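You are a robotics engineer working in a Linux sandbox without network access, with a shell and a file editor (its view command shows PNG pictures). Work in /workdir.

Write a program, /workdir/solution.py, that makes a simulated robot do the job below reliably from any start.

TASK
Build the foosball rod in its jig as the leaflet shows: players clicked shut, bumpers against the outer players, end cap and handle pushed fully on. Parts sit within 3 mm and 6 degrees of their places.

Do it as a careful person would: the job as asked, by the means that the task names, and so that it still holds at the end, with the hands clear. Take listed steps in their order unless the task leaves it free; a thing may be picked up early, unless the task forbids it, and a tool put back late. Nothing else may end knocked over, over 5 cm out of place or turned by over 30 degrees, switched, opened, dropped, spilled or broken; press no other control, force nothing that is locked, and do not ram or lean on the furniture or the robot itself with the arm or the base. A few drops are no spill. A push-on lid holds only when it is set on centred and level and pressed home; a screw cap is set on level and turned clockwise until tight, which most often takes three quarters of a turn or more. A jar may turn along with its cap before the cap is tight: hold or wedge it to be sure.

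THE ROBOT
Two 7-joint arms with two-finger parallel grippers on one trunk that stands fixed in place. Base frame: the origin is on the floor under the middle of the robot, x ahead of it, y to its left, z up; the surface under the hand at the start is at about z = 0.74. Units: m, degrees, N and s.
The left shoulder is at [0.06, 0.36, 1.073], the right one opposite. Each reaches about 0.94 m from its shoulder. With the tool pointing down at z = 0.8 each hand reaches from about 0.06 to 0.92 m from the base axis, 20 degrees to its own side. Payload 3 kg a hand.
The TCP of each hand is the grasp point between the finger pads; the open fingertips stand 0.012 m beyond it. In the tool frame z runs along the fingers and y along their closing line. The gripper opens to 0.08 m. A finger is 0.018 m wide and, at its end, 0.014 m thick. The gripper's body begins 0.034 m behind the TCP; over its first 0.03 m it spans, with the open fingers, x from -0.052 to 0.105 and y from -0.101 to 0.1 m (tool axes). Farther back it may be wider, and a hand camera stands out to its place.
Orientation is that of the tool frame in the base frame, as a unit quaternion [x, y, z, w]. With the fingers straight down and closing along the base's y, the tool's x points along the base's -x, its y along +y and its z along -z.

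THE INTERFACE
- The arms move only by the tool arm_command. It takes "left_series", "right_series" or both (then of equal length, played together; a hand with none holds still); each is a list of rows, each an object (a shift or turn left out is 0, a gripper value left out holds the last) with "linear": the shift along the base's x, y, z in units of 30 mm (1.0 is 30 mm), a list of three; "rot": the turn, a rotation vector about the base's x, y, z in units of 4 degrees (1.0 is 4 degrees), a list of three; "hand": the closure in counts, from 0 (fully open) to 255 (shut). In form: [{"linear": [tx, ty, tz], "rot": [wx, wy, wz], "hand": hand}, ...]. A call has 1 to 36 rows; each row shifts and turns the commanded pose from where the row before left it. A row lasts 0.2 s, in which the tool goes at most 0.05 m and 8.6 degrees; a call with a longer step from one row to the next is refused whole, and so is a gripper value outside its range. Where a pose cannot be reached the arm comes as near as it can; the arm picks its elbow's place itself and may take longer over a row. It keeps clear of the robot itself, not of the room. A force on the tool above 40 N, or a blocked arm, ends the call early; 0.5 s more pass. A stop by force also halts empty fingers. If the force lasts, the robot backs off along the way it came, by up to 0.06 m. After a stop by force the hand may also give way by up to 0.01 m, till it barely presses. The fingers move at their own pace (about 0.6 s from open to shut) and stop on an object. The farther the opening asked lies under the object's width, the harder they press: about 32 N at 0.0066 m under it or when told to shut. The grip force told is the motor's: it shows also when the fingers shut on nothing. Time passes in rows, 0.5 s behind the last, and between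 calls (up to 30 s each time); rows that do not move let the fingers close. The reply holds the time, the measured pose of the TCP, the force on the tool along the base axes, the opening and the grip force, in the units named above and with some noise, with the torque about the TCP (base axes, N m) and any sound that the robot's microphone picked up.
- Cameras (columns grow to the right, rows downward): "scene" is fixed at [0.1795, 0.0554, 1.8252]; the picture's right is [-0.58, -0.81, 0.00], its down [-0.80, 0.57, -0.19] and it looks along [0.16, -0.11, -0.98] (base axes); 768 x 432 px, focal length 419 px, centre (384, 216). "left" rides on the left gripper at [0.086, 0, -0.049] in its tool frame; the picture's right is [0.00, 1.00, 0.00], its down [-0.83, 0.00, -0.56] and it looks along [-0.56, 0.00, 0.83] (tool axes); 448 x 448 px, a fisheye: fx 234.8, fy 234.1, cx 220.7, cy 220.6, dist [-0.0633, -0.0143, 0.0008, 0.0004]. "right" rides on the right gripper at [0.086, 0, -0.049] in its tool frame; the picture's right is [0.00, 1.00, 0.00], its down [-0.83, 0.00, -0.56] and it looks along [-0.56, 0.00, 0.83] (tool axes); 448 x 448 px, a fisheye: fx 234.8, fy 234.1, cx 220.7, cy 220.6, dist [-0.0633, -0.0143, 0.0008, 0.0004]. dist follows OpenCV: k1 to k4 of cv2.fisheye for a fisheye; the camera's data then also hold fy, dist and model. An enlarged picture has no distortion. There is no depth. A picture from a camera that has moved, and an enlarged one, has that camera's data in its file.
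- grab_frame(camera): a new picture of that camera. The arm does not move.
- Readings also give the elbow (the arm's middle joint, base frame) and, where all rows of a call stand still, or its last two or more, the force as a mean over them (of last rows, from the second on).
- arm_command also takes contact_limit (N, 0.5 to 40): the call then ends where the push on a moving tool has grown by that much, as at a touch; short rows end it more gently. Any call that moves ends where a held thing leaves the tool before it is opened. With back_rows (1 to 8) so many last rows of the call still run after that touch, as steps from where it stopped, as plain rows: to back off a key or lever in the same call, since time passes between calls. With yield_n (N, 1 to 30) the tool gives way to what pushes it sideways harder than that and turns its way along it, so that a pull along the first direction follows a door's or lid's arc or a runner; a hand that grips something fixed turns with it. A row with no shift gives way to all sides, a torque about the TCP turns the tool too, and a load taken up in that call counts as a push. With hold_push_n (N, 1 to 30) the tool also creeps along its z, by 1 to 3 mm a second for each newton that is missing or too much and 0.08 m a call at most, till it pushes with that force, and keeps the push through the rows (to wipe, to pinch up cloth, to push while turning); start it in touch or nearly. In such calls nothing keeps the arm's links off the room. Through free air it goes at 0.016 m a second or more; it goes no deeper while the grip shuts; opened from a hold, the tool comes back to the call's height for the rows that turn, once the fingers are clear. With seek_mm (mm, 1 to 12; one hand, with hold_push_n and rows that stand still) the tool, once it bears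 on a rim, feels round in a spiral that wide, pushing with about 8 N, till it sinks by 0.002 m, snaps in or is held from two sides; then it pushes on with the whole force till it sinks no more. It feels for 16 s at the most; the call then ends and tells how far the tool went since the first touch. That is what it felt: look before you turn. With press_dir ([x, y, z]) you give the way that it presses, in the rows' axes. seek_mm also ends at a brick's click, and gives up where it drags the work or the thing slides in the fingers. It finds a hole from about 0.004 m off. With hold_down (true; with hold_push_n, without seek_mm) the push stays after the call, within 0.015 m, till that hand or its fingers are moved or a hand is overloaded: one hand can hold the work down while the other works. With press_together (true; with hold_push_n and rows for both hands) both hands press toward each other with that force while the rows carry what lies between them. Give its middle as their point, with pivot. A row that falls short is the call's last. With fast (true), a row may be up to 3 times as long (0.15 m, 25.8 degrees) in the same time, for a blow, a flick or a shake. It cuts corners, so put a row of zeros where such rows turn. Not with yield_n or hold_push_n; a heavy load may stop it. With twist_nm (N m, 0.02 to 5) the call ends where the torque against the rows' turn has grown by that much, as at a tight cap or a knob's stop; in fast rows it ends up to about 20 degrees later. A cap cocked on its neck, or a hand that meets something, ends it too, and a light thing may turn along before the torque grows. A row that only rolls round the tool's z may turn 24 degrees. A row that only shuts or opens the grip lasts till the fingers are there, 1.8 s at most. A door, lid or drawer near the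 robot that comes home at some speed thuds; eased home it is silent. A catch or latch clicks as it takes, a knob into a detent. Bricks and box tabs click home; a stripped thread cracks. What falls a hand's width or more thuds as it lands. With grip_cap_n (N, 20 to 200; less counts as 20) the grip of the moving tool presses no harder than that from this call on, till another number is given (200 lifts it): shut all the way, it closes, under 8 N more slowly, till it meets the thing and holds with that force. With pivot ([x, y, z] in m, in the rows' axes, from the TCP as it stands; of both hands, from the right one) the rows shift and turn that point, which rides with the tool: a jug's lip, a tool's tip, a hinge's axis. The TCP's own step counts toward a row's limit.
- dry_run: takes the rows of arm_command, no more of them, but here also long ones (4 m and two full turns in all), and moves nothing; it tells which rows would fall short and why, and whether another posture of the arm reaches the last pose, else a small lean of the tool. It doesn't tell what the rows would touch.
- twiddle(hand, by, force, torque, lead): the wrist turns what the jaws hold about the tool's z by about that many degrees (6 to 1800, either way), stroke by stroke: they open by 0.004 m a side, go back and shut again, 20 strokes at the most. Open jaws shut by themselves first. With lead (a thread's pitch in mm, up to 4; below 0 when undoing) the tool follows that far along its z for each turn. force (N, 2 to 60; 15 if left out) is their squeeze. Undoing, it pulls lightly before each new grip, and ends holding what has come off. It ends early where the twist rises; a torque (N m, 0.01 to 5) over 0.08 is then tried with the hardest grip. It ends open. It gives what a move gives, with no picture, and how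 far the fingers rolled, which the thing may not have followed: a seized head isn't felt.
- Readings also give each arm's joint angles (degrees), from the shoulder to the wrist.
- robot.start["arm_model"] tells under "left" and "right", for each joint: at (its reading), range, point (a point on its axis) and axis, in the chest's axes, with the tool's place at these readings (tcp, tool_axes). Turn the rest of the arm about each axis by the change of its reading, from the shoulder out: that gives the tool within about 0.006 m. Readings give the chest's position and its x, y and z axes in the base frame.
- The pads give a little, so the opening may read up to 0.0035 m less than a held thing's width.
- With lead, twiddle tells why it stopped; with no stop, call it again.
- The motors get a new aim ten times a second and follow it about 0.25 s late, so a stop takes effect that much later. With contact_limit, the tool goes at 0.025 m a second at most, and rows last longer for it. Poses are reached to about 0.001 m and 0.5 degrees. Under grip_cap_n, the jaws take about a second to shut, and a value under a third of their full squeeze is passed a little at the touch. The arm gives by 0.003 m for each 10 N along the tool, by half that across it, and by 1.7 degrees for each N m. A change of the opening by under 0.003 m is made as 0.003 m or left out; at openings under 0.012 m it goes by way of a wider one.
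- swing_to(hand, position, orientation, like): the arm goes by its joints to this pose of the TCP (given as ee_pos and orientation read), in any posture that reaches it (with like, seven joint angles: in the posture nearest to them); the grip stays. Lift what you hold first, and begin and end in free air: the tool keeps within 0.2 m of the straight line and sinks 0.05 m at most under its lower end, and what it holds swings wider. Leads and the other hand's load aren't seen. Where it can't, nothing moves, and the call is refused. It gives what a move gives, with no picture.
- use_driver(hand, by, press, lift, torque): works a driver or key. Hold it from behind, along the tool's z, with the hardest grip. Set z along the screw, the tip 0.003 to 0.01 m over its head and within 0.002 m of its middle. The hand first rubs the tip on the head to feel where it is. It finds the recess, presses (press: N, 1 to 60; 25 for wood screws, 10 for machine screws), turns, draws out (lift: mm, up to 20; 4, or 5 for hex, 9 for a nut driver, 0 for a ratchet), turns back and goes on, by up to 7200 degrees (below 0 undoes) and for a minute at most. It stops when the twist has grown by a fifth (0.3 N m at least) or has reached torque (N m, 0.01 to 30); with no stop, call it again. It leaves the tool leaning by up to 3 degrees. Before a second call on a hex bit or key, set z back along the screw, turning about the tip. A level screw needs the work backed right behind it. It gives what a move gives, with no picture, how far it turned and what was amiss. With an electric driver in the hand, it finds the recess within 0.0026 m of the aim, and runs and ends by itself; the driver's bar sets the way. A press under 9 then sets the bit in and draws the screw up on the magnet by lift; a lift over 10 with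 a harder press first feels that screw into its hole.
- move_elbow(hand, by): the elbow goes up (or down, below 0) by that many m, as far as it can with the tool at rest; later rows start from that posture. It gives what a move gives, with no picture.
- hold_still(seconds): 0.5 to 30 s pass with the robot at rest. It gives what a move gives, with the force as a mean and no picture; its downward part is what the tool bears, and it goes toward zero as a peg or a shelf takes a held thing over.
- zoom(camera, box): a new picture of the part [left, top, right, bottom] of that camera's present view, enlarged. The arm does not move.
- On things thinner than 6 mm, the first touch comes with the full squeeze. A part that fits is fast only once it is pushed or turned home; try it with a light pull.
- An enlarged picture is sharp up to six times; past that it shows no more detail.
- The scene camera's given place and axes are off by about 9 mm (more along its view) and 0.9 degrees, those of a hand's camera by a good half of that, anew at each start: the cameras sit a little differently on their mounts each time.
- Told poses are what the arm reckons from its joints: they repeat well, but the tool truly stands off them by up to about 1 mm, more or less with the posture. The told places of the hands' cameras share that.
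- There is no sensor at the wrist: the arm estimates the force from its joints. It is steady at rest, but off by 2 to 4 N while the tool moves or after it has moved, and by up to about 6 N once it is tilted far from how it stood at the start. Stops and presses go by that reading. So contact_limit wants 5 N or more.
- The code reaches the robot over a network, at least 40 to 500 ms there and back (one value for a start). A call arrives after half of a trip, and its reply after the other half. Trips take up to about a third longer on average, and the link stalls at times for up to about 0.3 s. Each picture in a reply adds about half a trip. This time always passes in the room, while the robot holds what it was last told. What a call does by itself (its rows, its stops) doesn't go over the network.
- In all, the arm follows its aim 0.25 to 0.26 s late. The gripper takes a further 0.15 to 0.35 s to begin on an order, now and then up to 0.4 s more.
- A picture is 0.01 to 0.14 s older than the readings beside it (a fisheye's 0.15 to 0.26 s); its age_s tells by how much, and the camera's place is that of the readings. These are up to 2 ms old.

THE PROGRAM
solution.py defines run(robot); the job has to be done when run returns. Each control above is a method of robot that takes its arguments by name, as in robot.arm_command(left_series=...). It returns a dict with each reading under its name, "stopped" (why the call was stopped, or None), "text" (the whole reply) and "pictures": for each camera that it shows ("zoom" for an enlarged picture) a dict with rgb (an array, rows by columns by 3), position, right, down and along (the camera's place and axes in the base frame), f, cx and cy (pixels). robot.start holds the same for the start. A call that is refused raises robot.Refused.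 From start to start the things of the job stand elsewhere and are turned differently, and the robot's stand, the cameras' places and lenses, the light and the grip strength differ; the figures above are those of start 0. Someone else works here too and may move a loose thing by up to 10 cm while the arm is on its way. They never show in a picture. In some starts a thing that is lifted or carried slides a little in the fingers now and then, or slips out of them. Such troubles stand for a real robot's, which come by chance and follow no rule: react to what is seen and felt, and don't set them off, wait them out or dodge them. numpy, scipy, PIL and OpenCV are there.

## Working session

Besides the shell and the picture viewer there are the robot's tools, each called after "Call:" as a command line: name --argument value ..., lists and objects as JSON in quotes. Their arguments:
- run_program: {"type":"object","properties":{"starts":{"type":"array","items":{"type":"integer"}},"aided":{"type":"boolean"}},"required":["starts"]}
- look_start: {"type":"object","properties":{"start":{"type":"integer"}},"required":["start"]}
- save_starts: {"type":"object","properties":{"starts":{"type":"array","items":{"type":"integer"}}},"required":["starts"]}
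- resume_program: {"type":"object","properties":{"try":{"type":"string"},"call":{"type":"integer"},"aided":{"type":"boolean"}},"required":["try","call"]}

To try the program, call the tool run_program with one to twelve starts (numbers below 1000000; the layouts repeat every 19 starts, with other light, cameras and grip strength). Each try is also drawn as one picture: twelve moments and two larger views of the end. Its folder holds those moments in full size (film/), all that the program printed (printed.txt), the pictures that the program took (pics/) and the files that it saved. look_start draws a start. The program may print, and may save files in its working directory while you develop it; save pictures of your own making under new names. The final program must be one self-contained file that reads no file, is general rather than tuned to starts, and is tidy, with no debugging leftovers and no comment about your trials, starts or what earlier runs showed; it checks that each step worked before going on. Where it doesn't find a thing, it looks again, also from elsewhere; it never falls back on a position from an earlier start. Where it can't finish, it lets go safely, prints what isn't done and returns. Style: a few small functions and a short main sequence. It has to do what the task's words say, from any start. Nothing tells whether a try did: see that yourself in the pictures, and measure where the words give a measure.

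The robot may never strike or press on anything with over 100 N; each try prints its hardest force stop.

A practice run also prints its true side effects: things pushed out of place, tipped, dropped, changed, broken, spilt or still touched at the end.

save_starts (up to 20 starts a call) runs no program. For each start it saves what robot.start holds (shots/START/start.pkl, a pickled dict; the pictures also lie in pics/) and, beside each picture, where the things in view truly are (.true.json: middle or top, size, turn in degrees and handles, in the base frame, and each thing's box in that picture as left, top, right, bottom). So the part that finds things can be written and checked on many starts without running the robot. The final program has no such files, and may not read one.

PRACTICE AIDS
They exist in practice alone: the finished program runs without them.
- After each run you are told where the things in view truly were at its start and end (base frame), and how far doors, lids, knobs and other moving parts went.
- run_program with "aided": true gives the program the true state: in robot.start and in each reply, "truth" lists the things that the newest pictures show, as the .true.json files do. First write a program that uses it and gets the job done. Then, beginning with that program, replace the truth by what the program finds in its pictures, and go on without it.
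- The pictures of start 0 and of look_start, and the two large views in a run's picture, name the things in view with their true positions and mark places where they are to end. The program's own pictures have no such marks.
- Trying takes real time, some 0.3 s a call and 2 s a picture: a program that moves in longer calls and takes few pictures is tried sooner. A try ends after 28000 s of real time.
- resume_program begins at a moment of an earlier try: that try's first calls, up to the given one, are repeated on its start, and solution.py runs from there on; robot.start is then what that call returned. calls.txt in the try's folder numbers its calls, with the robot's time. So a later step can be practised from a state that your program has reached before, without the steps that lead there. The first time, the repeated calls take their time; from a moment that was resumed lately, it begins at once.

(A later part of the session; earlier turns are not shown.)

View /workdir/runs/085_start1009/film.png

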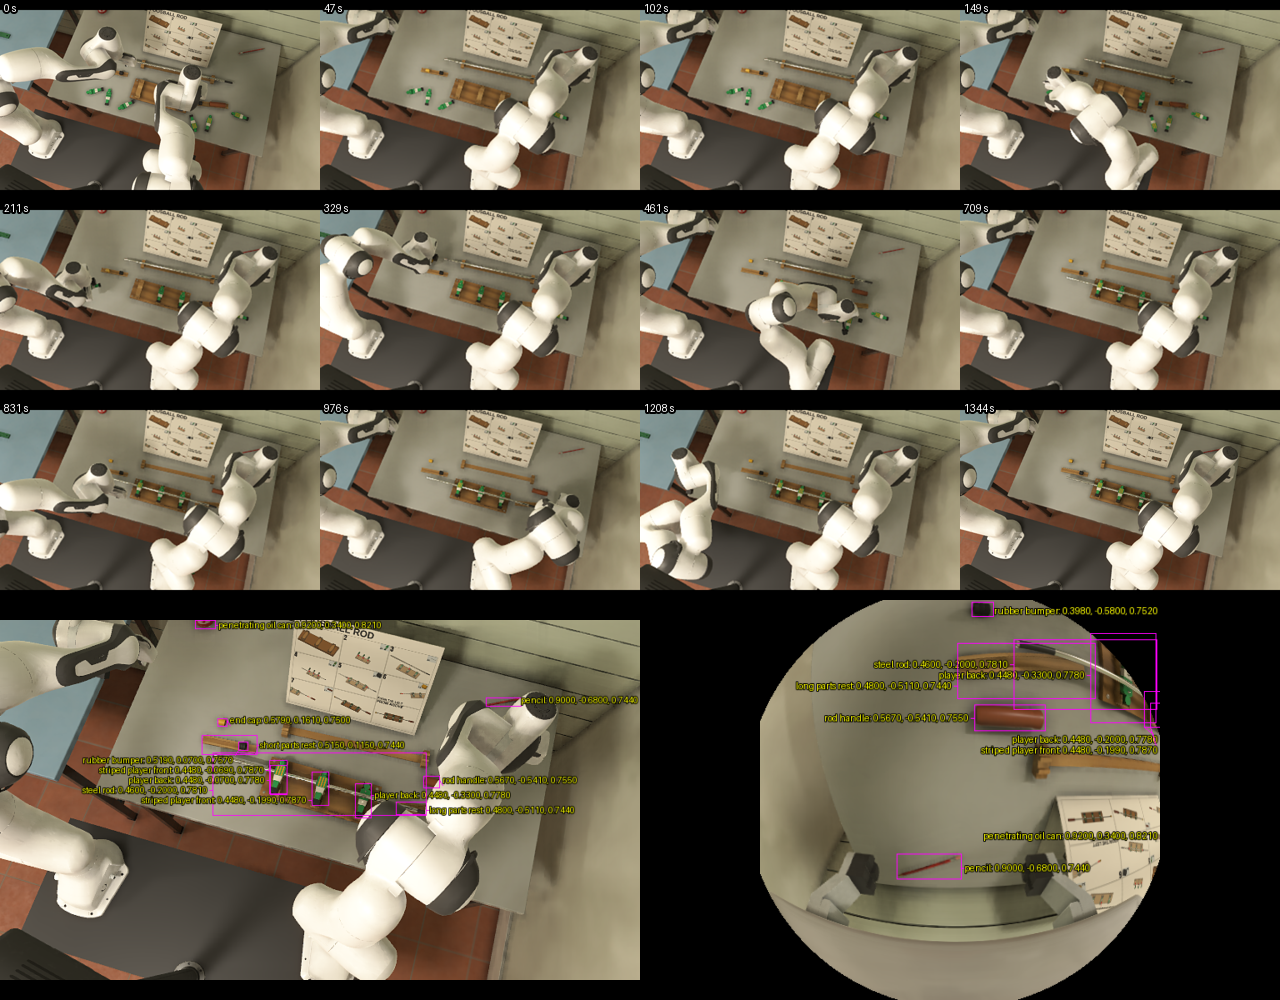

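```bash
cd /workdir && wc -l dev/{vis,arm,bench,job}.py && cat dev/job.py
```

```text
  395 dev/vis.py
  175 dev/arm.py
  343 dev/bench.py
  720 dev/job.py
 1633 total


# Getting around and handling loose parts

TRAVEL = TABLE + 85 * MM  # the height at which the hands pass over everything
AHEAD = pose(0.42, 0, TABLE)  # the middle of the area in which the jig is looked for
AXIS = pose(z=FLOOR + HALF)  # the rod's place in the jig
NESTS = [pose(0, k * PITCH, FLOOR) for k in (-1, 0, 1)]
SEATS = {BUMPER: 156 * MM, CAP: 336 * MM, HANDLE: 337 * MM}  # middles, from the middle of the rod
CALIBRATION = ((0.13, 0.2, -150, 15), (0.1, 0.24, -85, 0), (0.0, 0.22, -50, 10),  # y, distance, yaw, pitch
               (-0.02, 0.19, 0, -5), (0.07, 0.27, 0, 20), (0.14, 0.19, 35, 5))
SURVEY = (0.2, 0.25, 0.38, 0, -3), (0.02, 0.16, 0.34, 0, 17), (0.03, 0.45, 0.34, 0, 17)  # x, y, distance, yaw, pitch
SEARCH = [(x, y, 0.27, yaw, 5) for yaw in (0, -60) for y in (0.4, 0.25, 0.52, 0.05) for x in (-0.08, 0.13)]
Plan = namedtuple("Plan", "thing pick spot")


def seat(shape, sign, short=0.0):
    """Where a round part sits on the left (1) or right (-1) half of the rod, in the jig's frame."""
    return AXIS @ pose(0, sign * (SEATS[shape] + short), 0, -90 * sign)


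def way_on(shape):
    """How far a round part goes from meeting the rod's end to its seat."""
    return TIP + shape.high[0] - SEATS[shape]


def open_lookouts(arm, frames, relief):
    """Those of the frames that the arm can get to with room to spare."""
    return [frame for frame in frames if arm.reaches(frame) and relief.clears(lifted(frame, -0.02), underside(0, 80))]


class Crew:
    """The two arms at the bench: how they get around, look, and handle loose parts."""

    def __init__(self, robot):
        self.link, self.bench = Link(robot), None
        self.arms = self.left, self.right = Arm(self.link, "left"), Arm(self.link, "right")
        self.jig = AHEAD
        self.setbacks = 0  # mishaps in the present step

    def other(self, arm):
        return self.right if arm is self.left else self.left

    def fly(self, arm, target):
        """Go over everything to a place above the target, along a lane between the shoulders and the leaflet."""
        start, end = (at_height(frame, max(frame[2, 3], TRAVEL)) for frame in (arm.aim, target))
        bends = [pose(np.clip(frame[0, 3], 0.4, self.jig[0, 3] + 0.05) - frame[0, 3]) @ frame for frame in (start, end)]
        arm.move(start, *(bends if gap(start, end)[0] > 60 else ()), end, step=0.018 if arm.load else 0.04)

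    def park(self, arm, posture=ELBOW_UP):
        """Get out of the other arm's way."""
        spot = pose(0.6, np.clip(self.jig[1, 3] + 0.6 * arm.sign, -0.62, 0.62), 0.98)
        if gap(arm.frame, spot)[0] > 10:
            self.fly(arm, spot)
        if not arm.load:
            arm.take_posture(posture)

    def travel(self, arm, target):
        """Go to a place above the target, in the posture that it needs."""
        posture = ELBOW_IN if arm.stretch(target) < CRAMPED else ELBOW_UP
        if posture != arm.posture and not arm.load:
            self.park(arm, posture)
        self.fly(arm, target)

    def view(self, arm, frame):
        """Take a picture with the hand at a frame."""
        self.park(self.other(arm))
        self.travel(arm, frame)
        if arm.read("gripper_width") < 0.07:
            arm.grip(0.08)
        return arm.look()

    def find_jig(self, arm):
        """The jig's rough frame, from the first lookout that shows it."""
        for y in np.roll((-0.05, 0.15, 0.05), self.setbacks):
            view = self.view(arm, gaze((0.52, y * arm.sign, TABLE), 0.38, 0, 5))
            frame = search(JIG, [view], AHEAD, 18 * MM, range(-21, 22, 3), 5 * MM)[0][1]
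            frame, share, _ = refine(JIG, frame, [view], (20, 20, 0, 0, 0, 3), reaches=(10, 6, 4, 2, 1.5))
            if share > 0.3:
                return frame
        raise Mishap("the jig was not seen")

    def calibrate(self, arm):
        """Find the jig and the camera's true place on the hand together, from views all round."""
        self.park(arm)
        arm.mount = np.eye(4)
        self.jig = arm.jig = self.left.jig if arm is self.right else self.find_jig(arm)
        frames = [gaze(apply(self.jig, [-0.01, y * arm.sign, 0.025]), distance, yaw * arm.sign, pitch)
                  for y, distance, yaw, pitch in CALIBRATION]
        views = [self.view(arm, frame) for frame in frames if arm.stretch(frame) < 0.76]
        for reaches in ((12, 9, 6, 4, 3), NARROW):
            arm.jig, share, mount = refine(JIG, arm.jig, views, (20, 20, 0, 0, 0, 3), (5, 5, 5, 0.6, 0.6, 0.6), reaches)
            arm.mount = arm.mount @ mount
            for view in views:
                view.frame = view.frame @ mount
        if share < 0.55 - 0.03 * self.setbacks:
            raise Mishap("the views of the jig disagree")
        self.jig = arm.jig

    def lookout(self, arm, x, y, distance, yaw, pitch):
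        """The hand's frame for looking at a place on the table, given from the jig and towards the arm's side."""
        return gaze(apply(self.jig, [x, y * arm.sign, 0]), distance, yaw * arm.sign, pitch)

    def survey(self):
        """Draw the map of the table from views of both hands."""
        aside = pose(0, 0.02 * (self.setbacks % 3), -0.02 * (self.setbacks % 2))
        views = [self.view(arm, aside @ self.lookout(arm, *place)) for arm in self.arms[::-1] for place in SURVEY]
        self.bench = Bench(self.jig)
        self.bench.find_fixtures(views)
        self.bench.observe(views)
        for thing in self.bench.loose:
            thing.sure = True

    def examine(self, thing):
        """Look at a part closely from all the sides that one arm can get to."""
        relief = Relief(self.bench.others(thing), 10)
        sides = [[gaze(thing.middle, 0.19, yaw, pitch) for pitch in (12, 30, -8)] for yaw in range(0, 360, 72)]
        frames = {arm: [frame for side in sides for frame in open_lookouts(arm, side, relief)[:1]] for arm in self.arms}
        arm = max(self.arms, key=lambda arm: min(len(frames[arm]), 3) - abs(arm.stretch(thing.frame) - 0.5))
        if not frames[arm]:
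            return self.bench.lose(thing)
        self.bench.examine(thing, [self.view(arm, frame) for frame in sorted(frames[arm], key=arm.twist)])

    def tidy(self):
        """Examine the parts that are not sure, and set right those that do not lie flat on the table."""
        for _ in range(10):
            if unsure := [thing for thing in self.bench.loose if not thing.sure]:
                self.examine(unsure[0])
            elif not any(self.set_right(thing) for thing in self.bench.loose if thing.stray):
                return

    def parts(self, shape):
        """The loose parts of a kind. Looks all round while one is missing, and a little for other missing parts."""
        self.tidy()
        relief, views = Relief(self.bench.others(), 10), []
        lookouts = [(arm, self.lookout(arm, *place)) for place in SEARCH for arm in self.arms]
        for arm, frame in sorted(lookouts, key=lambda lookout: gap(lookout[1], self.bench.lost_at)[0]):
            missing = self.bench.missing()
            if not missing or (shape not in missing and len(views) >= 3):
                break
            if open_lookouts(arm, [frame], relief):
                views.append(self.view(arm, frame))
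                self.bench.observe(views[-1:], keen=True)
                self.tidy()
        if not self.bench.parts(shape):
            raise Unfinished(f"no {shape.name} is to be seen")
        return self.bench.parts(shape)

    def take(self, thing, pick):
        """Pick a part up, making sure on the way down that it still lies as planned."""
        (arm, grip, _), shape, thing.sure = pick, thing.shape, False
        self.park(self.other(arm))
        self.travel(arm, thing.frame @ grip.frame)
        arm.grip(grip.opening * MM)
        self.bench.observe([arm.look()])
        room = Room(self.bench.others(thing), 2)
        slide = room.slide(thing, arm, grip)
        if (thing not in self.bench.loose or thing.shape is not shape or slide is None
                or not room.admits(arm, thing.frame, grip)):
            raise Mishap(f"the {shape.name} does not lie as expected")
        arm.move(at_height(thing.frame @ grip.frame, TRAVEL), lifted(thing.frame @ grip.frame, 25 * MM))
        view = arm.look()
        view.hide(ROD, self.bench.rod.frame)
        thing.frame, share, _ = refine(shape, thing.frame, [view], (3, 3, 0, 0, 0, 4))
        if share < 0.3 or thing.shows(view, view.maps) < 0.25:
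            self.bench.lose(thing)
            raise Mishap(f"the {shape.name} is no longer under the hand")
        arm.grasp(thing.frame @ grip.frame, grip.width)
        self.bench.loose.remove(thing)
        arm.load, arm.held, thing.frame = thing, inv(grip.frame), pose(*slide) @ thing.frame
        free = lifted(thing.frame @ grip.frame, 4 * MM)
        arm.move(lifted(arm.aim, 4 * MM), free, step=6 * MM)
        arm.move(at_height(free, TRAVEL))

    def let_go(self, arm):
        """Open the fingers gently, and lift the hand."""
        if arm.load:
            arm.load.frame = arm.frame @ arm.held
        arm.load, width = None, arm.read("gripper_width")
        arm.grip(min(0.08, width + 5 * MM))
        arm.grip(min(0.08, width + 12 * MM))
        arm.move(at_height(arm.aim, max(arm.aim[2, 3], TRAVEL)))

    def give_up(self, arm):
        """Put a part that leaves the fingers in the air on the map, below the hand."""
        shape, arm.load = arm.load.shape, None
        if shape is not ROD:
            self.bench.loose.append(Thing(shape.kind, self.bench.rested(shape.kind, arm.frame @ arm.held @ shape.tilt)))

    def lay_down(self, arm, spot):
        """Lay the part in the hand at a spot, and look where it has come to lie."""
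        target = spot @ inv(arm.held)
        self.travel(arm, target)
        arm.move(lifted(target, 22 * MM))
        if arm.feel(lifted(target, 0.3 * MM), 6):
            arm.move(lifted(arm.frame, 1 * MM))
        self.bench.loose.append(arm.load)
        self.let_go(arm)
        self.bench.observe([arm.look()])

    def hand_over(self, arm):
        """Turn a player half over by passing it from one level hand to the other. Returns how that one holds it."""
        taker, thing = self.other(arm), arm.load
        along, width = (-57, 22) if inv(arm.held @ thing.shape.tilt)[0, 3] > -15 * MM else (12, 30)
        grip = Grip(pose(along * MM, 0, 13.3 * MM, 180 * (arm.held[0, 0] < 0)), width, width + 24)
        station = pose(0.47, 0, 0.95, roll=-90 * arm.sign)
        target = station @ pose(*apply(arm.held, core(thing.shape, along)) * [1, 0, 1], roll=180) @ pose(z=7.8 * MM)
        rests = {hand: pose(0.47, 0.25 * hand.sign, 0.95) for hand in self.arms}
        for hand, frame in ((arm, station), (taker, target @ pose(z=50 * MM))):
            self.travel(hand, rests[hand])
            hand.move(frame)
        taker.grip(grip.opening * MM)
        taker.grasp(target, width)
        thing.shape = thing.shape.kind
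        taker.load, taker.held, arm.load = thing, inv(grip.frame), None
        arm.grip(0.05)
        for hand in (arm, taker):
            hand.move(hand.aim @ pose(z=50 * MM), rests[hand])
        self.park(arm)
        return Pick(taker, grip, None)

    def tip_out(self, arm, lean):
        """Lean the hand over a free place, so that its part topples as it is let go. Tells whether there was one."""
        thing, room = arm.load, Room(self.bench.others() + self.finished_build(), 6)
        hand, apron = underside(0, 50), sheet((-45, -45), (45, 45), 1)
        lowest = apply(lean, np.vstack([hand, apply(arm.held, np.vstack(thing.shape.solids))]))[:, 2].min()
        for place, yaw in product(self.places(thing), (-90, 90, 0)):
            target = lifted(pose(*place, yaw * arm.sign), 2 * MM - lowest) @ lean
            if (self.is_free(room, pose(*place), apron) and room.all.clears(target, hand)
                    and arm.reaches(target) and arm.stretch(target) > CRAMPED + 0.05):
                above = at_height(target, TRAVEL + 0.03)
                self.travel(arm, levelled(above))
                arm.move(above, lifted(target, 15 * MM))
                arm.feel(target, 6)
                self.give_up(arm)
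                arm.grip(0.05)
                arm.move(arm.aim @ pose(z=40 * MM), above, levelled(above), step=0.015)
                return True
        return False

    def drag_plans(self, thing):
        """Ways to draw a part to where it can be gripped: the arm, its hand's frame on the part, and the shift."""
        tight, roomy = (Room(self.bench.others(thing), margin) for margin in (2, 10))
        points, middle = thing.points, thing.middle * [1, 1, 0]
        sole = (points[::3] - middle) * [0.6, 0.6, 0] + middle + [0, 0, thing.frame[2, 3] + thing.shape.low[2] + 3 * MM]
        tops = [lifted(pose(*middle, yaw, pitch), points[:, 2].max() + 12 * MM)
                for yaw, pitch in ((0, 0), (-90, 0), (90, 0), (0, 20), (0, 32))]
        for length, yaw in product((0.02, 0.035, 0.06, 0.1), range(0, 360, 30)):
            way = [pose(*apply(pose(yaw=yaw), [shift, 0, 0])) for shift in np.linspace(0, length, 7)[2:]]
            moved = Thing(thing.shape, way[-1] @ thing.frame)
            if (moved.frame - self.jig)[0, 3] > -0.15 and all(tight.walls.clears(shift, sole) for shift in way):
                hands = [(arm, top, way[-1]) for top, arm in product(tops, self.arms)
                         if arm.reaches(top) and arm.reaches(way[-1] @ top)
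                         and all(tight.all.clears(shift @ top, underside(-8, 0)) for shift in way)]
                if hands and any(roomy.picks(moved, self.arms, False)):
                    yield hands[0]

    def drag(self, thing):
        """Draw a part that no hand can grip away with the fingertips on top of it. Tells whether there was a way."""
        if any(rest.covers(thing) for rest in self.bench.rests) or not (plan := next(self.drag_plans(thing), None)):
            return False
        arm, top, shift = plan
        self.park(self.other(arm))
        self.travel(arm, top)
        arm.grip(0)
        arm.move(lifted(top, 12 * MM))
        thing.frame, thing.sure = shift @ thing.frame, False
        if arm.feel(lifted(top, -10 * MM), 6):
            top = lifted(arm.frame, -2.5 * MM)
            arm.move(top, shift @ top, step=4 * MM, touch=20)
        arm.move(at_height(arm.aim, TRAVEL))
        return True

    def set_right(self, thing):
        """Leave a stray part lying better. Tells whether a hand could get at it."""
        arms = sorted(self.arms, key=lambda arm: abs(arm.stretch(thing.frame) - 0.5))
        rooms = (Room(self.bench.others(thing), leeway) for leeway in (6, 4, 2))
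        picks = (pick for room in rooms for pick in room.picks(thing, arms, False))
        if (pick := next(islice(cycle(picks), self.setbacks // 2, None), None)) is None:
            return self.drag(thing)
        self.take(thing, pick)
< truncated lines 288-402 >
...{arm: [lifted(arm.aim, -z * MM) for z in range(2, 60, 2)] for arm in bearers}, 8)
            for arm in bearers:
                self.let_go(arm)
        for arm in self.arms:
            if arm.load:
                self.park(self.other(arm))
                self.lay_down(arm, arm.load.frame)
        for arm in self.arms:
            self.park(arm)

    def attempt(self, what, step, *arguments):
        """Do a step, and do it again after a mishap. Tells whether it got done."""
        for self.setbacks in range(12):
            try:
                if self.setbacks:
                    self.recover()
                step(self, *arguments)
                return True
            except (Mishap, ValueError, cv2.error) as mishap:  # a fit may also break down on a poor picture
                print(f"{what}: {mishap}")
            except Unfinished as reason:
                print(f"{what}: {reason}")
                break
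        return False

    def retire(self):
        """Let go of everything safely, and park."""
        self.recover()
        self.empty_hands()


# The steps of the job

def set_player(crew, shape, place):
    """Fetch a player half and set it down at a place on the jig. Returns the arm and the part."""
    arm = crew.fetch(shape, crew.jig @ place, crew.arms)
    for x, y in ((0, 0), (1.2, 0), (-1.2, 0), (0, 1), (0, -1)):
        crew.travel(arm, arm.jig @ place @ inv(arm.held))
        arm.move(lifted(arm.jig @ place @ inv(arm.held), 17 * MM))
        target = crew.jig_in(arm, crew.look_at_load(arm)) @ place @ pose(x * MM, y * MM) @ inv(arm.held)
        arm.settle(lifted(target, 8 * MM))
        arm.feel(lifted(target, -3 * MM), 7)
        if (arm.frame - target)[2, 3] < 2.5 * MM:
            crew.bench.loose.append(arm.load)
            arm.load.sure = True
            crew.let_go(arm)
            return arm, crew.bench.loose[-1]
    raise Mishap(f"the {shape.name} does not go into its place")


def confirm(crew, arm, thing, place):
    """Look whether a player half sits at its place on the jig, and count it as built in."""
    arm.move(lifted(arm.jig @ place @ usual_grip(thing.shape).frame, 35 * MM))
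    view = arm.look()
    frame, share, _ = refine(thing.shape, arm.jig @ place, [view], (2, 2, 2, 2, 2, 3))
    view.hide(thing.shape, frame)
    distance, angle = gap(frame, crew.jig_in(arm, view) @ place)
    if share < 0.3 or distance > 3 or angle > 4:
        raise Mishap(f"the {thing.shape.name} does not sit in its place")
    build_in(crew, thing, place)


def build_in(crew, thing, place):
    """Count a part as built in at a place on the jig."""
    crew.bench.loose.remove(thing)
    crew.bench.built.append(Thing(thing.shape, crew.jig @ place))


def lay_back(crew, nest):
    """Lay a player's back into a nest."""
    confirm(crew, *set_player(crew, BACK, nest), nest)


def click_front(crew, nest):
    """Set a front on a back, and press it with the shut fingers until it clicks."""
    place, clicks = nest @ pose(z=HALF), crew.link.clicks
    arm, thing = set_player(crew, FRONT, place)
    arm.grip(0)
    for x in (-3, 8, -12):
        top = arm.jig @ place @ pose(x * MM, 0, HALF + 12 * MM)
        arm.move(lifted(top, 10 * MM))
        arm.feel(lifted(top, -12 * MM), 30)
        arm.move(lifted(top, 20 * MM))
        if crew.link.clicks > clicks:
            return build_in(crew, thing, place)
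    raise Mishap("the front has not clicked shut")


def clear_lane(crew):
    """Move aside the parts that the rod would hit or shut in once it lies in the jig."""
    def builders(thing):
        return crew.arms if thing.shape is FRONT else [crew.left if (thing.frame - crew.jig)[1, 3] > 0 else crew.right]

    def in_the_way(thing):
        room = Room(crew.bench.others(thing, crew.bench.rod) + crew.finished_build(), 5)
        return crew.in_lane(thing) or all(pick.slide.any() for pick in room.picks(thing, builders(thing), True))

    for _ in range(9):
        things = [thing for shape in (HANDLE, CAP, BUMPER, FRONT) for thing in crew.parts(shape) if in_the_way(thing)]
        plans = (plan for thing in things for plan in crew.relay_plans([thing], builders(thing)))
        if not crew.follow(plans, crew.setbacks // 2):
            break
    if (things and not crew.setbacks) or any(map(crew.in_lane, crew.bench.loose)):
        for thing in things:
            thing.sure = False
        raise Mishap("a part still lies in the rod's way")


def find_rod(crew):
    """Look for the rod anew from other places: first for its black band, then for its heading."""
    rod, band_to_rod = crew.bench.rod, pose(y=0.3145)
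    views = [crew.view(arm, crew.lookout(arm, *place)) for arm in crew.arms for place in SURVEY]
    crew.bench.explain(views, rod)
    bands = search(BAND, views, crew.jig, rod.frame[2, 3] - TABLE, range(-40, 41, 5))
    band = max(bands, key=lambda band: band[0] - gap(band[1] @ band_to_rod, rod.frame)[0] / 500)[1]
    guesses = [at_height(band, rod.frame[2, 3]) @ pose(yaw=yaw) @ band_to_rod for yaw in range(-8, 9, 2)]
    fits = [refine(ROD, guess, views, (8, 8, 0, 0, 0, 1.5), reaches=(10, 6, 4, 2, 1.2)) for guess in guesses]
    frame, share, _ = max(fits, key=lambda fit: fit[1])
    if share < 0.3:
        raise Mishap("the rod was not seen")
    rod.frame = frame


def rod_hold(crew, arm):
    """The hand's frame, in the rod's, for carrying the rod from where it lies to the jig."""
    room = Room(crew.bench.others(crew.bench.rod), 6)
    for height, lean, along in product((3.5, 7), (0, 10, 18), (280, 260, 300, 320, 185, 168)):
        grip = Grip(pose(0, arm.sign * along * MM, 0, pitch=-lean) @ pose(z=height * MM, yaw=-90 * arm.sign), 12, 34)
        if all(room.admits(arm, frame, grip) for frame in (crew.bench.rod.frame, arm.jig @ AXIS)):
            return grip.frame
    raise Mishap("there is no room for a hand at the rod")


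def carry_rod(crew, *frames, step=0.012, touch=None):
    """Lead the rod through frames with both hands."""
    frames = [crew.bench.rod.frame, *frames]
    way = [frame for start, end in zip(frames, frames[1:]) for frame in crew.left.steps(start, end, step)]
    touched = crew.link.play({arm: [frame @ inv(arm.held) for frame in way] for arm in crew.arms}, touch)
    crew.bench.rod.frame = lifted(frames[-1], np.mean([(arm.frame @ arm.held - frames[-1])[2, 3] for arm in crew.arms]))
    return touched


def grip_rod(crew):
    """Take the rod with both hands."""
    rod = crew.bench.rod
    holds = {arm: rod_hold(crew, arm) for arm in crew.arms}
    crew.park(crew.right)
    for arm, hold in holds.items():
        crew.travel(arm, rod.frame @ hold)
        arm.grip(0.034)
        arm.move(lifted(rod.frame @ hold, 40 * MM))
    views = [arm.look() for arm in crew.arms]
    rod.frame, share, _ = refine(ROD, rod.frame, views, (3, 8, 0, 0, 0, 0.5), reaches=WIDE)
    if share < 0.3:
        raise Mishap("the rod does not lie as expected")
    for arm, hold in holds.items():
        arm.grasp(rod.frame @ hold, 12)
    for arm, hold in holds.items():
        arm.load, arm.held = rod, inv(hold)


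def lay_rod(crew):
    """Lay the rod into the backs' grooves, and feel that it sinks in."""
    if not crew.left.load:
        if crew.setbacks:
            find_rod(crew)
        grip_rod(crew)
    rod, bed = crew.bench.rod, crew.jig @ AXIS
    carry_rod(crew, *(at_height(frame, TABLE + 66 * MM) for frame in (rod.frame, bed)))
    for shift in (0, 1.5, -1.5, 3, -3):
        carry_rod(crew, lifted(bed, 14 * MM))
        misses = []
        for arm in crew.arms:
            view = arm.look()
            seen = refine(ROD, arm.frame @ arm.held, [view], (1, 4, 0, 0, 0, 0.2))[0]
            misses.append((inv(crew.jig_in(arm, view)) @ seen @ inv(arm.held))[:2, 3] - inv(arm.held)[:2, 3])
        along = np.mean(misses, axis=0)[1] + shift * MM
        for arm, miss in zip(crew.arms, misses):
            arm.held = inv(arm.frame) @ rod.frame @ pose(miss[0], along)
        carry_rod(crew, lifted(bed, 9 * MM), step=3 * MM)
        carry_rod(crew, lifted(bed, -1 * MM), step=2 * MM, touch=8)
        if (rod.frame - bed)[2, 3] < 2 * MM:
            break
    else:
        raise Mishap("the rod does not sink into the backs")
    for arm in crew.arms:
        arm.load = None
    crew.link.grip(crew.arms, 0.028)
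    crew.link.play({arm: [lifted(arm.aim, z * MM) for z in (10, 25, 42)] for arm in crew.arms})
    rod.frame = bed


def hold_rod(crew, arm):
    """Hold the rod in the jig on the arm's own side."""
    hold = pose(0, arm.sign * 215 * MM, 3.5 * MM, -90 * arm.sign)
    crew.travel(arm, arm.jig @ AXIS @ hold)
    arm.grip(0.034)
    arm.move(lifted(arm.jig @ AXIS @ hold, 25 * MM))
    arm.grasp(refine(ROD, arm.jig @ AXIS, [arm.look()], (2, 2, 0, 0, 0, 0.2))[0] @ hold, 12)


def thread(crew, arm, shape):
    """Bring the part in the arm's hand onto the rod's end. Returns the hand's frame that puts the part at its seat."""
    jig, way = arm.jig, way_on(shape) / MM

    def hand(depth, x=0.0, z=0.0):
        return jig @ pose(x * MM, 0, z * MM) @ seat(shape, arm.sign, (way - depth) * MM) @ inv(arm.held)

    to_lookout = [hand(-25)]
    if arm is crew.right:  # the bare end shows best from behind, the black one from above
        to_lookout += [at_height(hand(depth), TRAVEL) for depth in (-25, 85 + shape.high[0] / MM)]
    crew.travel(arm, to_lookout[-1])
    hold_rod(crew, crew.other(arm))
    for x, z in sorted(product((0, 1.3, -1.3, 2.6, -2.6), repeat=2), key=np.linalg.norm)[:13]:
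        arm.settle(to_lookout[-1])
        jig = refine(ROD, jig @ AXIS, [crew.look_at_load(arm)], (1.2, 2, 0, 0, 0, 0.35))[0] @ inv(AXIS)
        arm.move(*to_lookout[::-1], step=0.02)
        arm.settle(hand(-5, x, z))
        arm.feel(hand(12, x, z), 10)
        if (inv(hand(0)) @ arm.frame)[0, 3] > 7 * MM:
            return hand(way, x, z)
        arm.move(*to_lookout, step=0.015)
    if shape is not BUMPER:  # it may be the wrong way round
        arm.held, arm.load.frame = (frame @ pose(yaw=180) for frame in (arm.held, arm.load.frame))
    raise Mishap(f"the {shape.name} does not go onto the rod")


def threaded(crew, shape, arm):
    """The part of this kind that the map has on the arm's half of the rod, or None."""
    on_this_side = (thing for thing in crew.bench.built if (thing.frame - crew.jig)[1, 3] * arm.sign > 0)
    return next((thing for thing in on_this_side if thing.shape is shape), None)


def still_on(crew, arm, thing):
    """Look for a part along the arm's half of the rod, and bring the map up to date. Tells whether it is there."""
    view, shape = crew.view(arm, crew.lookout(arm, 0.02, 0.27, 0.27, 0, 5)), thing.shape
    places = [Thing(shape, arm.jig @ seat(shape, arm.sign, short)) for short in np.arange(0, way_on(shape), 2 * MM)]
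    best = max(places, key=lambda place: place.shows(view, view.maps))
    if best.shows(view, view.maps) > (0.75 if shape is BUMPER else 0.5):
        thing.frame = best.frame
        return True
    crew.bench.built.remove(thing)
    crew.bench.lost_at = thing.frame
    return False


def slide_on(crew, shape, arm):
    """Slide a round part onto the arm's end of the rod while the other hand holds the rod, unless it is on already."""
    thing, goal = threaded(crew, shape, arm), crew.jig @ seat(shape, arm.sign)
    if thing and (not crew.setbacks or still_on(crew, arm, thing)):
        return
    crew.fetch(shape, goal, [arm])
    crew.bench.built.append(thing := Thing(shape, goal))
    home = thread(crew, arm, shape)
    for _ in range(4):
        arm.move(home @ pose(1 * MM), step=4 * MM, touch=10)
        if (inv(home) @ arm.frame)[0, 3] > -2.5 * MM:
            break
    thing.frame = arm.frame @ arm.held
    crew.let_go(arm)
    crew.let_go(crew.other(arm))


def press_home(crew, shapes, opening, force):
    """Push a part in from each end with the sides of the fingers, and feel that both stop at their seats."""
    homes = {}
    for arm, shape in zip(crew.arms, shapes):
        homes[arm] = home = arm.jig @ seat(shape, arm.sign) @ pose(shape.low[0] - 9 * MM, 0, 3.5 * MM)
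        short = abs((threaded(crew, shape, arm).frame - crew.jig)[1, 3]) - SEATS[shape]
        start = home @ pose(-short - 15 * MM)
        crew.travel(arm, start)
        arm.grip(opening)
        arm.settle(lifted(start, 22 * MM))
        if arm.move(start, step=4 * MM, touch=8):
            raise Mishap(f"the fingers met something behind the {shape.name}")
        arm.move(home @ pose(-4 * MM), step=3 * MM, touch=8)
    ways = {arm: np.linspace((inv(home) @ arm.aim)[0, 3], 0.38 * force * MM, 14) for arm, home in homes.items()}
    crew.link.play({arm: [home @ pose(x) for x in ways[arm]] for arm, home in homes.items()}, force + 4)
    depths = {arm: (inv(home) @ arm.frame)[0, 3] for arm, home in homes.items()}
    crew.link.play({arm: [homes[arm] @ pose(depths[arm] + x * MM) for x in (3, 0, -3, -8, -12)] for arm in homes})
    crew.link.play({arm: [lifted(arm.aim, z * MM) for z in (5, 20, 42)] for arm in crew.arms})
    if abs(np.mean(list(depths.values()))) > 1.6 * MM:
        raise Mishap("they do not stop at their seats")
    for arm, shape in zip(crew.arms, shapes):
        threaded(crew, shape, arm).frame = crew.jig @ seat(shape, arm.sign)


def fit_bumpers(crew):
    """Slide both bumpers on, up to the outer players."""
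    for arm in crew.arms:
        slide_on(crew, BUMPER, arm)
    press_home(crew, (BUMPER, BUMPER), 0.018, 12)


def fit_cap(crew):
    """Slide the end cap on, and look whether it stays there."""
    slide_on(crew, CAP, crew.left)
    if not still_on(crew, crew.left, threaded(crew, CAP, crew.left)):
        raise Mishap("the end cap has not stayed on the rod")


def fit_handle(crew):
    """Press the handle on against the end cap, and close up the bumpers, which the rod may have drawn along."""
    slide_on(crew, CAP, crew.left)
    slide_on(crew, HANDLE, crew.right)
    press_home(crew, (CAP, HANDLE), 0, 31)
    if crew.link.clicks < 4 and crew.setbacks < 3:
        raise Mishap("the handle has not snapped on")
    press_home(crew, (BUMPER, BUMPER), 0.018, 12)
    cap = threaded(crew, CAP, crew.left)
    if not still_on(crew, crew.left, cap) or gap(cap.frame, crew.left.jig @ seat(CAP, 1))[0] > 5:
        raise Mishap("the end cap has slid from its seat")


def run(robot):
    crew = Crew(robot)
    steps = [*(("finding the jig", Crew.calibrate, arm) for arm in crew.arms), ("finding the parts", Crew.survey),
             *(("player back", lay_back, nest) for nest in NESTS),
             ("making room for the rod", clear_lane), ("rod", lay_rod),
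             *(("player front", click_front, nest) for nest in NESTS[::-1]),
             ("bumpers", fit_bumpers), ("end cap", fit_cap), ("handle", fit_handle)]
    while steps and crew.attempt(*steps[0]):
        steps.pop(0)
    crew.attempt("clearing the hands", Crew.retire)
    print("Not done: " + ", ".join(step[0] for step in steps) if steps else "The foosball rod is built.")
```

```bash
cd /workdir && cat dev/arm.py
```

```text
# The arms

class Mishap(Exception):
    """Something did not go as planned; the step can be tried again."""


class Unfinished(Exception):
    """A step could not be done."""


def gaze(point, distance, yaw=0.0, pitch=0.0):
    """The hand's frame that puts a point on the camera's axis."""
    return pose(*point, yaw, pitch) @ pose(0.086 - 0.56 * distance, 0, 0.83 * distance - 0.049)


ELBOW_UP = 0, 11, 0, 118, 0, 51, 0  # joint angles for a parking place straight ahead of the shoulder
ELBOW_IN = 70, 55, -86, 112, 58, 74, -36  # the same, in the posture in which the arm folds up farthest
BETWEEN = 50, 19, -55, 117, 19, 53, -12
CRAMPED = 0.335  # a wrist this near to its shoulder needs the elbow in
BRIGHT = 140  # the level of the table in a well exposed picture


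class Link:
    """Calls the robot, and keeps its newest readings and the count of the clicks heard."""

    def __init__(self, robot):
        self.robot, self.reading, self.clicks = robot, dict(robot.start), 0

    def call(self, control, **arguments):
        """Use one of the robot's controls. A refusal counts as a mishap."""
        try:
            reply = getattr(self.robot, control)(**arguments)
        except self.robot.Refused as refusal:
            raise Mishap(f"the robot refused {control}: {refusal}") from refusal
        self.reading.update(reply)
        self.clicks += any("heard" in line and "snap" in line for line in reply["text"].splitlines())
        return reply

    def play(self, paths, touch=None):
        """Lead one or both hands through lists of frames. Tells whether a touch of that force (N) held them back."""
        for first in range(0, max(map(len, paths.values())), 36):
            series = {arm.side + "_series": arm.rows(path[first:first + 36]) for arm, path in paths.items()}
            stopped = self.call("arm_command", **series, **({"contact_limit": touch} if touch else {}))["stopped"]
            miss = max(arm.arrive(path[first:first + 36][-1], stopped, touch) for arm, path in paths.items())
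            if any(arm.load and not arm.holds() for arm in paths):
                raise Mishap("the part has left the fingers")
            if touch and ("force" in stopped if stopped else miss > 3):
                return True
            if stopped or miss > 8:
                raise Mishap(stopped or "the arm fell short")
        return False

    def grip(self, arms, width):
        """Open or shut the fingers of some arms to a width."""
        self.call("arm_command", **{arm.side + "_series": [{"hand": 255 * (1 - width / 0.08)}] for arm in arms})


class Arm:
    """An arm. Its frame lies at the TCP, with z up the hand and the camera behind it on the -x side."""

    def __init__(self, link, side):
        self.link, self.side, self.sign = link, side, 1 if side == "left" else -1
        self.shoulder = np.add(link.reading["chest position"], [0.06, 0.36 * self.sign, 0])
        self.aim, self.posture = self.frame, ELBOW_UP
        self.mount = np.eye(4)  # correction of the camera's place on the hand
        self.jig = None  # the jig's frame as this arm reckons it
        self.load = self.held = None  # the thing in the fingers, and its frame in the hand's

    def read(self, name):
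        return np.array(self.link.reading[f"{self.side}_{name}"])

    @property
    def frame(self):
        turn = Rotation.from_quat(self.read("orientation")).as_rotvec()
        return nudge([*self.read("ee_pos"), *turn]) @ pose(pitch=180)

    def holds(self):
        """Whether the fingers press on something."""
        return self.read("gripper_width") > 7 * MM and self.read("grip_force") > 5

    def bearing(self, frame):
        """The direction of a frame from the shoulder, counted outwards."""
        x, y, _ = frame[:3, 3] - self.shoulder
        return np.degrees(np.arctan2(y, x)) * self.sign

    def twist(self, frame):
        """How far the wrist is turned from the middle of its range."""
        heading = np.degrees(np.arctan2(frame[1, 0], frame[0, 0]))
        return (heading + (45 - self.bearing(frame)) * self.sign + 180) % 360 - 180

    def stretch(self, frame):
        """How far out from the shoulder the wrist is."""
        return np.linalg.norm((apply(frame, [0, 0, 0.207]) - self.shoulder)[:2])

    def reaches(self, frame):
        """Whether the hand can get to a frame without crowding the other arm."""
        across = max(-self.sign * (frame - self.jig)[1, 3], -self.sign * frame[1, 3])
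        stretch, twist = self.stretch(frame), self.twist(frame) * self.sign
        return (across < 0.35 and self.bearing(frame) > -72 and 0.26 < stretch < 0.78
                and (-95 if stretch < CRAMPED else -115) < twist < 155)

    def take_posture(self, posture):
        """Swing an empty arm into a posture, if there is a way. Going in stages keeps the hand near its place."""
        with suppress(Mishap):
            for stage in (posture,) if posture is self.posture else (BETWEEN, posture):
                like = stage - self.bearing(self.frame) * np.array([1, 0, 0, 0, 0, 0, 1])
                if abs(self.read("joint angles") - like)[[0, 2, 4]].max() > 22:
                    self.link.call("swing_to", hand=self.side, position=self.read("ee_pos").tolist(),
                                   orientation=self.read("orientation").tolist(), like=like.tolist())
                    self.aim = self.frame
            self.posture = posture

    def steps(self, start, end, step):
        """Frames along the way between two frames, turning the way that the wrist can."""
        first, last = numbers(start), numbers(end)
        turn = self.twist(end) - self.twist(start)
        last[3] = first[3] + turn + (last[3] - first[3] - turn + 180) % 360 - 180
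        count = int(max(np.linalg.norm((last - first)[:3]) / step, np.linalg.norm((last - first)[3:]) / 8)) + 1
        return [pose(*(first + (last - first) * k / count)) for k in range(1, count + 1)]

    def rows(self, frames):
        """The rows of a command that leads the hand through frames."""
        return [{"linear": ((b[:3, 3] - a[:3, 3]) / 0.03).tolist(),
                 "rot": (Rotation.from_matrix(b[:3, :3] @ a[:3, :3].T).as_rotvec(degrees=True) / 4).tolist()}
                for a, b in zip([self.aim, *frames], frames)]

    def arrive(self, target, stopped, pressing):
        """Reckon where the arm now aims, and tell its miss. Small misses are mostly scatter, and count in part."""
        miss = inv(target) @ self.frame
        share = 1 if stopped else 0 if pressing else 0.4 if gap(target, self.frame)[0] < 1.2 else 1
        self.aim = target @ nudge(share * np.append(miss[:3, 3], Rotation.from_matrix(miss[:3, :3]).as_rotvec()))
        return max(gap(target, self.frame))

    def move(self, *targets, step=0.04, touch=None):
        """Go straight from frame to frame. Tells whether a touch of that force (N) held the hand back."""
        path = [f for start, end in zip([self.aim, *targets], targets) for f in self.steps(start, end, step)]
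        return self.link.play({self: path}, touch)

    def feel(self, target, force):
        """Move slowly until the hand touches something with that force. Tells whether it did."""
        return self.move(target, step=2 * MM, touch=force)

    def settle(self, target):
        """Go to a frame and correct what the arm falls short of it."""
        for _ in range(4):
            self.move(target, step=0.01)
            if max(gap(self.frame, target)) < 0.6:
                break

    def grip(self, width):
        self.link.grip([self], width)

    def grasp(self, target, width):
        """Come down to a frame and shut the fingers on something of that width (mm)."""
        self.settle(target @ pose(z=18 * MM))
        if self.move(target, step=4 * MM, touch=8):
            raise Mishap("the fingers met something on their way down")
        self.grip(0)
        if abs(self.read("gripper_width") / MM - width + 1) > 3.5:
            raise Mishap("the fingers did not shut on the part")

    def picture(self):
        return self.link.call("grab_frame", camera=self.side)["pictures"][self.side]

    def look(self):
        """Take a picture with the hand's camera, the fingers left out. A dim camera's pictures are added up."""
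        picture = self.picture()
        count = int(BRIGHT / max(np.percentile(picture["rgb"], 80), BRIGHT / 8))
        rgb = sum((self.picture()["rgb"] for _ in range(count - 1)), picture["rgb"].astype(np.float32))
        view = View({**picture, "rgb": rgb}, self.mount)
        for turn in (0, 180):
            view.hide(FINGER, self.frame @ pose(yaw=turn) @ pose(y=self.read("gripper_width") / 2), 3)
        return view
```

```bash
cd /workdir && sed -n 283,410p dev/job.py
```

```text
        if pick.arm.posture is ELBOW_UP:
            if abs(up) < 0.6 and (abs(along) > 0.8 or thing.shape.kind in (BACK, FRONT)):
                if self.tip_out(pick.arm, pose(pitch=60) if abs(along) > 0.8 else pose(roll=32)):
                    return True
            elif up < 0 and thing.shape.kind in (BACK, FRONT):
                pick = self.hand_over(pick.arm)
        spots = (self.free_spot(thing, pick, self.arms, margin) for margin in (22, 12, 5))
        self.lay_down(pick.arm, next((spot for spot in spots if spot is not None), thing.frame))
        return True

    def finished_build(self):
        """What will stand on the jig while the round parts are fetched."""
        return [Thing(ROD, self.jig @ AXIS), *(Thing(FRONT, self.jig @ nest @ pose(z=HALF)) for nest in NESTS),
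                *(Thing(BUMPER, self.jig @ seat(BUMPER, sign)) for sign in (1, -1))]

    def in_lane(self, thing):
        """Whether a part stands up into the way of the rod, or of what is slid onto it."""
        x, _, z = apply(inv(self.jig), thing.points).T
        return ((abs(x) < 45 * MM) & (z > 29.5 * MM)).any()

    def places(self, thing):
        """Places all over the table, the nearest to a part first."""
        places = apply(self.jig, np.insert(grid((-0.16, -0.56), (0.2, 0.57), 0.02), 2, 0, axis=1))
        return sorted(places, key=lambda place: np.linalg.norm(place - thing.frame[:3, 3]))

    def is_free(self, room, spot, apron):
        """Whether an area round a spot lies on the table with nothing on it."""
        return room.all.clears(spot, apron) and apply(inv(self.jig) @ spot, apron)[:, 0].min() > FRONT_EDGE

    def free_spot(self, thing, pick, builders, margin):
        """A frame near a part where the picking arm can lay it down and one of the builders can take it."""
        kind = thing.shape.kind
        room = Room(self.bench.others(thing) + ([] if kind is BACK else self.finished_build()), 6)
        apron, yaws = footprint(thing.shape, margin, 1), (-90, -45, 0, 90) if kind in (BACK, FRONT) else (-90,)
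        for place, builder, yaw in product(self.places(thing), builders, yaws):
            spot, flat = (lifted(pose(*place, yaw * builder.sign), -shape.low[2]) for shape in (thing.shape, kind))
            if (self.is_free(room, spot, apron) and room.admits(pick.arm, spot, pick.grip)
                    and room.admits(builder, flat, usual_grip(kind)) and not self.in_lane(Thing(thing.shape, spot))
                    and min(builder.stretch(spot), pick.arm.stretch(spot)) > CRAMPED + 0.03):
                return spot
        return None

    def direct_plans(self, things, goal, builders):
        """Ways to take one of the parts so that it can be built in at the goal."""
        for thing in things:
            arms = sorted(builders, key=lambda arm: arm.stretch(thing.frame) + arm.stretch(goal))
            picks = Room(self.bench.others(thing), 4).picks(thing, arms, True)
            picks = (pick for pick in picks if pick.arm.reaches(goal @ pick.grip.frame))
            yield from (Plan(thing, pick, None) for pick in islice(picks, 2))

    def relay_plans(self, things, builders):
        """Ways to move one of the parts to where a builder can get at it."""
        for (leeway, margin), thing in product(((6, 22), (4, 12), (2, 5)), things):
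            arms = sorted(self.arms, key=lambda arm: arm.stretch(thing.frame))
            for pick in islice(Room(self.bench.others(thing), leeway).picks(thing, arms, False), 6):
                if (spot := self.free_spot(thing, pick, builders, margin)) is not None:
                    yield Plan(thing, pick, spot)

    def follow(self, plans, skip):
        """Carry out one of the plans, the first after some skipped ones. Returns it, or None if there is none."""
        plan = next(islice(cycle(plans), skip, None), None)
        if plan:
            self.take(plan.thing, plan.pick)
            if plan.spot is not None:
                self.lay_down(plan.pick.arm, plan.spot)
                plan.thing.sure = True
        return plan

    def fetch(self, shape, goal, builders):
        """Pick up a part of a kind so that it can be built in at the goal. Returns the arm that holds it."""
        builders = [arm for arm in builders if arm.reaches(goal @ usual_grip(shape).frame)] or builders
        for skip in (self.setbacks // 2, 0, 0):
            things = sorted(self.parts(shape), key=lambda thing: gap(thing.frame, goal)[0])
            plans = chain(self.direct_plans(things, goal, builders), self.relay_plans(things, builders))
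            plan = self.follow(plans, skip)
            if plan is None and not any(map(self.drag, things)):
                for thing in things:
                    self.bench.lose(thing)
                break
            if plan and plan.spot is None:
                return plan.pick.arm
        raise Mishap(f"there is no way to take the {shape.name}")

    def look_at_load(self, arm):
        """Take a picture, and measure in it how the part sits in the fingers."""
        view, shape = arm.look(), arm.load.shape
        fits = [refine(shape, arm.frame @ arm.held @ pose(x * MM), [view], (3, 1, 2, 1, 3, 1)) for x in (0, -6, 6)]
        frame, share, _ = max(fits, key=lambda fit: fit[1] + 0.05 * (fit is fits[0]))
        if share < 0.2:
            raise Mishap(f"the {shape.name} is not seen in the fingers")
        arm.held = inv(arm.frame) @ frame
        view.hide(shape, frame)
        return view

    def jig_in(self, arm, view):
        """The jig's frame as one picture shows it."""
        for thing in (*self.bench.built, self.bench.rod):
            view.hide(thing.shape, thing.frame)
        return refine(JIG, arm.jig, [view], (2, 2, 1, 0, 0, 0.3), reaches=NARROW)[0]

    def recover(self):
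        """Get ready to begin a step again. The rod stays in the hands if both still hold it."""
        for arm in self.arms:
            if arm.load and not arm.holds():
                self.give_up(arm)
            if not arm.load:
                self.let_go(arm)
        if not all(arm.load for arm in self.arms):
            self.empty_hands()

    def empty_hands(self):
        """Lower the rod onto what is under it, put a part back where it came from, and park both arms."""
        if bearers := [arm for arm in self.arms if arm.load and arm.load.shape is ROD]:
            self.link.play({arm: [lifted(arm.aim, -z * MM) for z in range(2, 60, 2)] for arm in bearers}, 8)
            for arm in bearers:
                self.let_go(arm)
        for arm in self.arms:
            if arm.load:
                self.park(self.other(arm))
                self.lay_down(arm, arm.load.frame)
        for arm in self.arms:
            self.park(arm)

    def attempt(self, what, step, *arguments):
        """Do a step, and do it again after a mishap. Tells whether it got done."""
        for self.setbacks in range(12):
            try:
                if self.setbacks:
```

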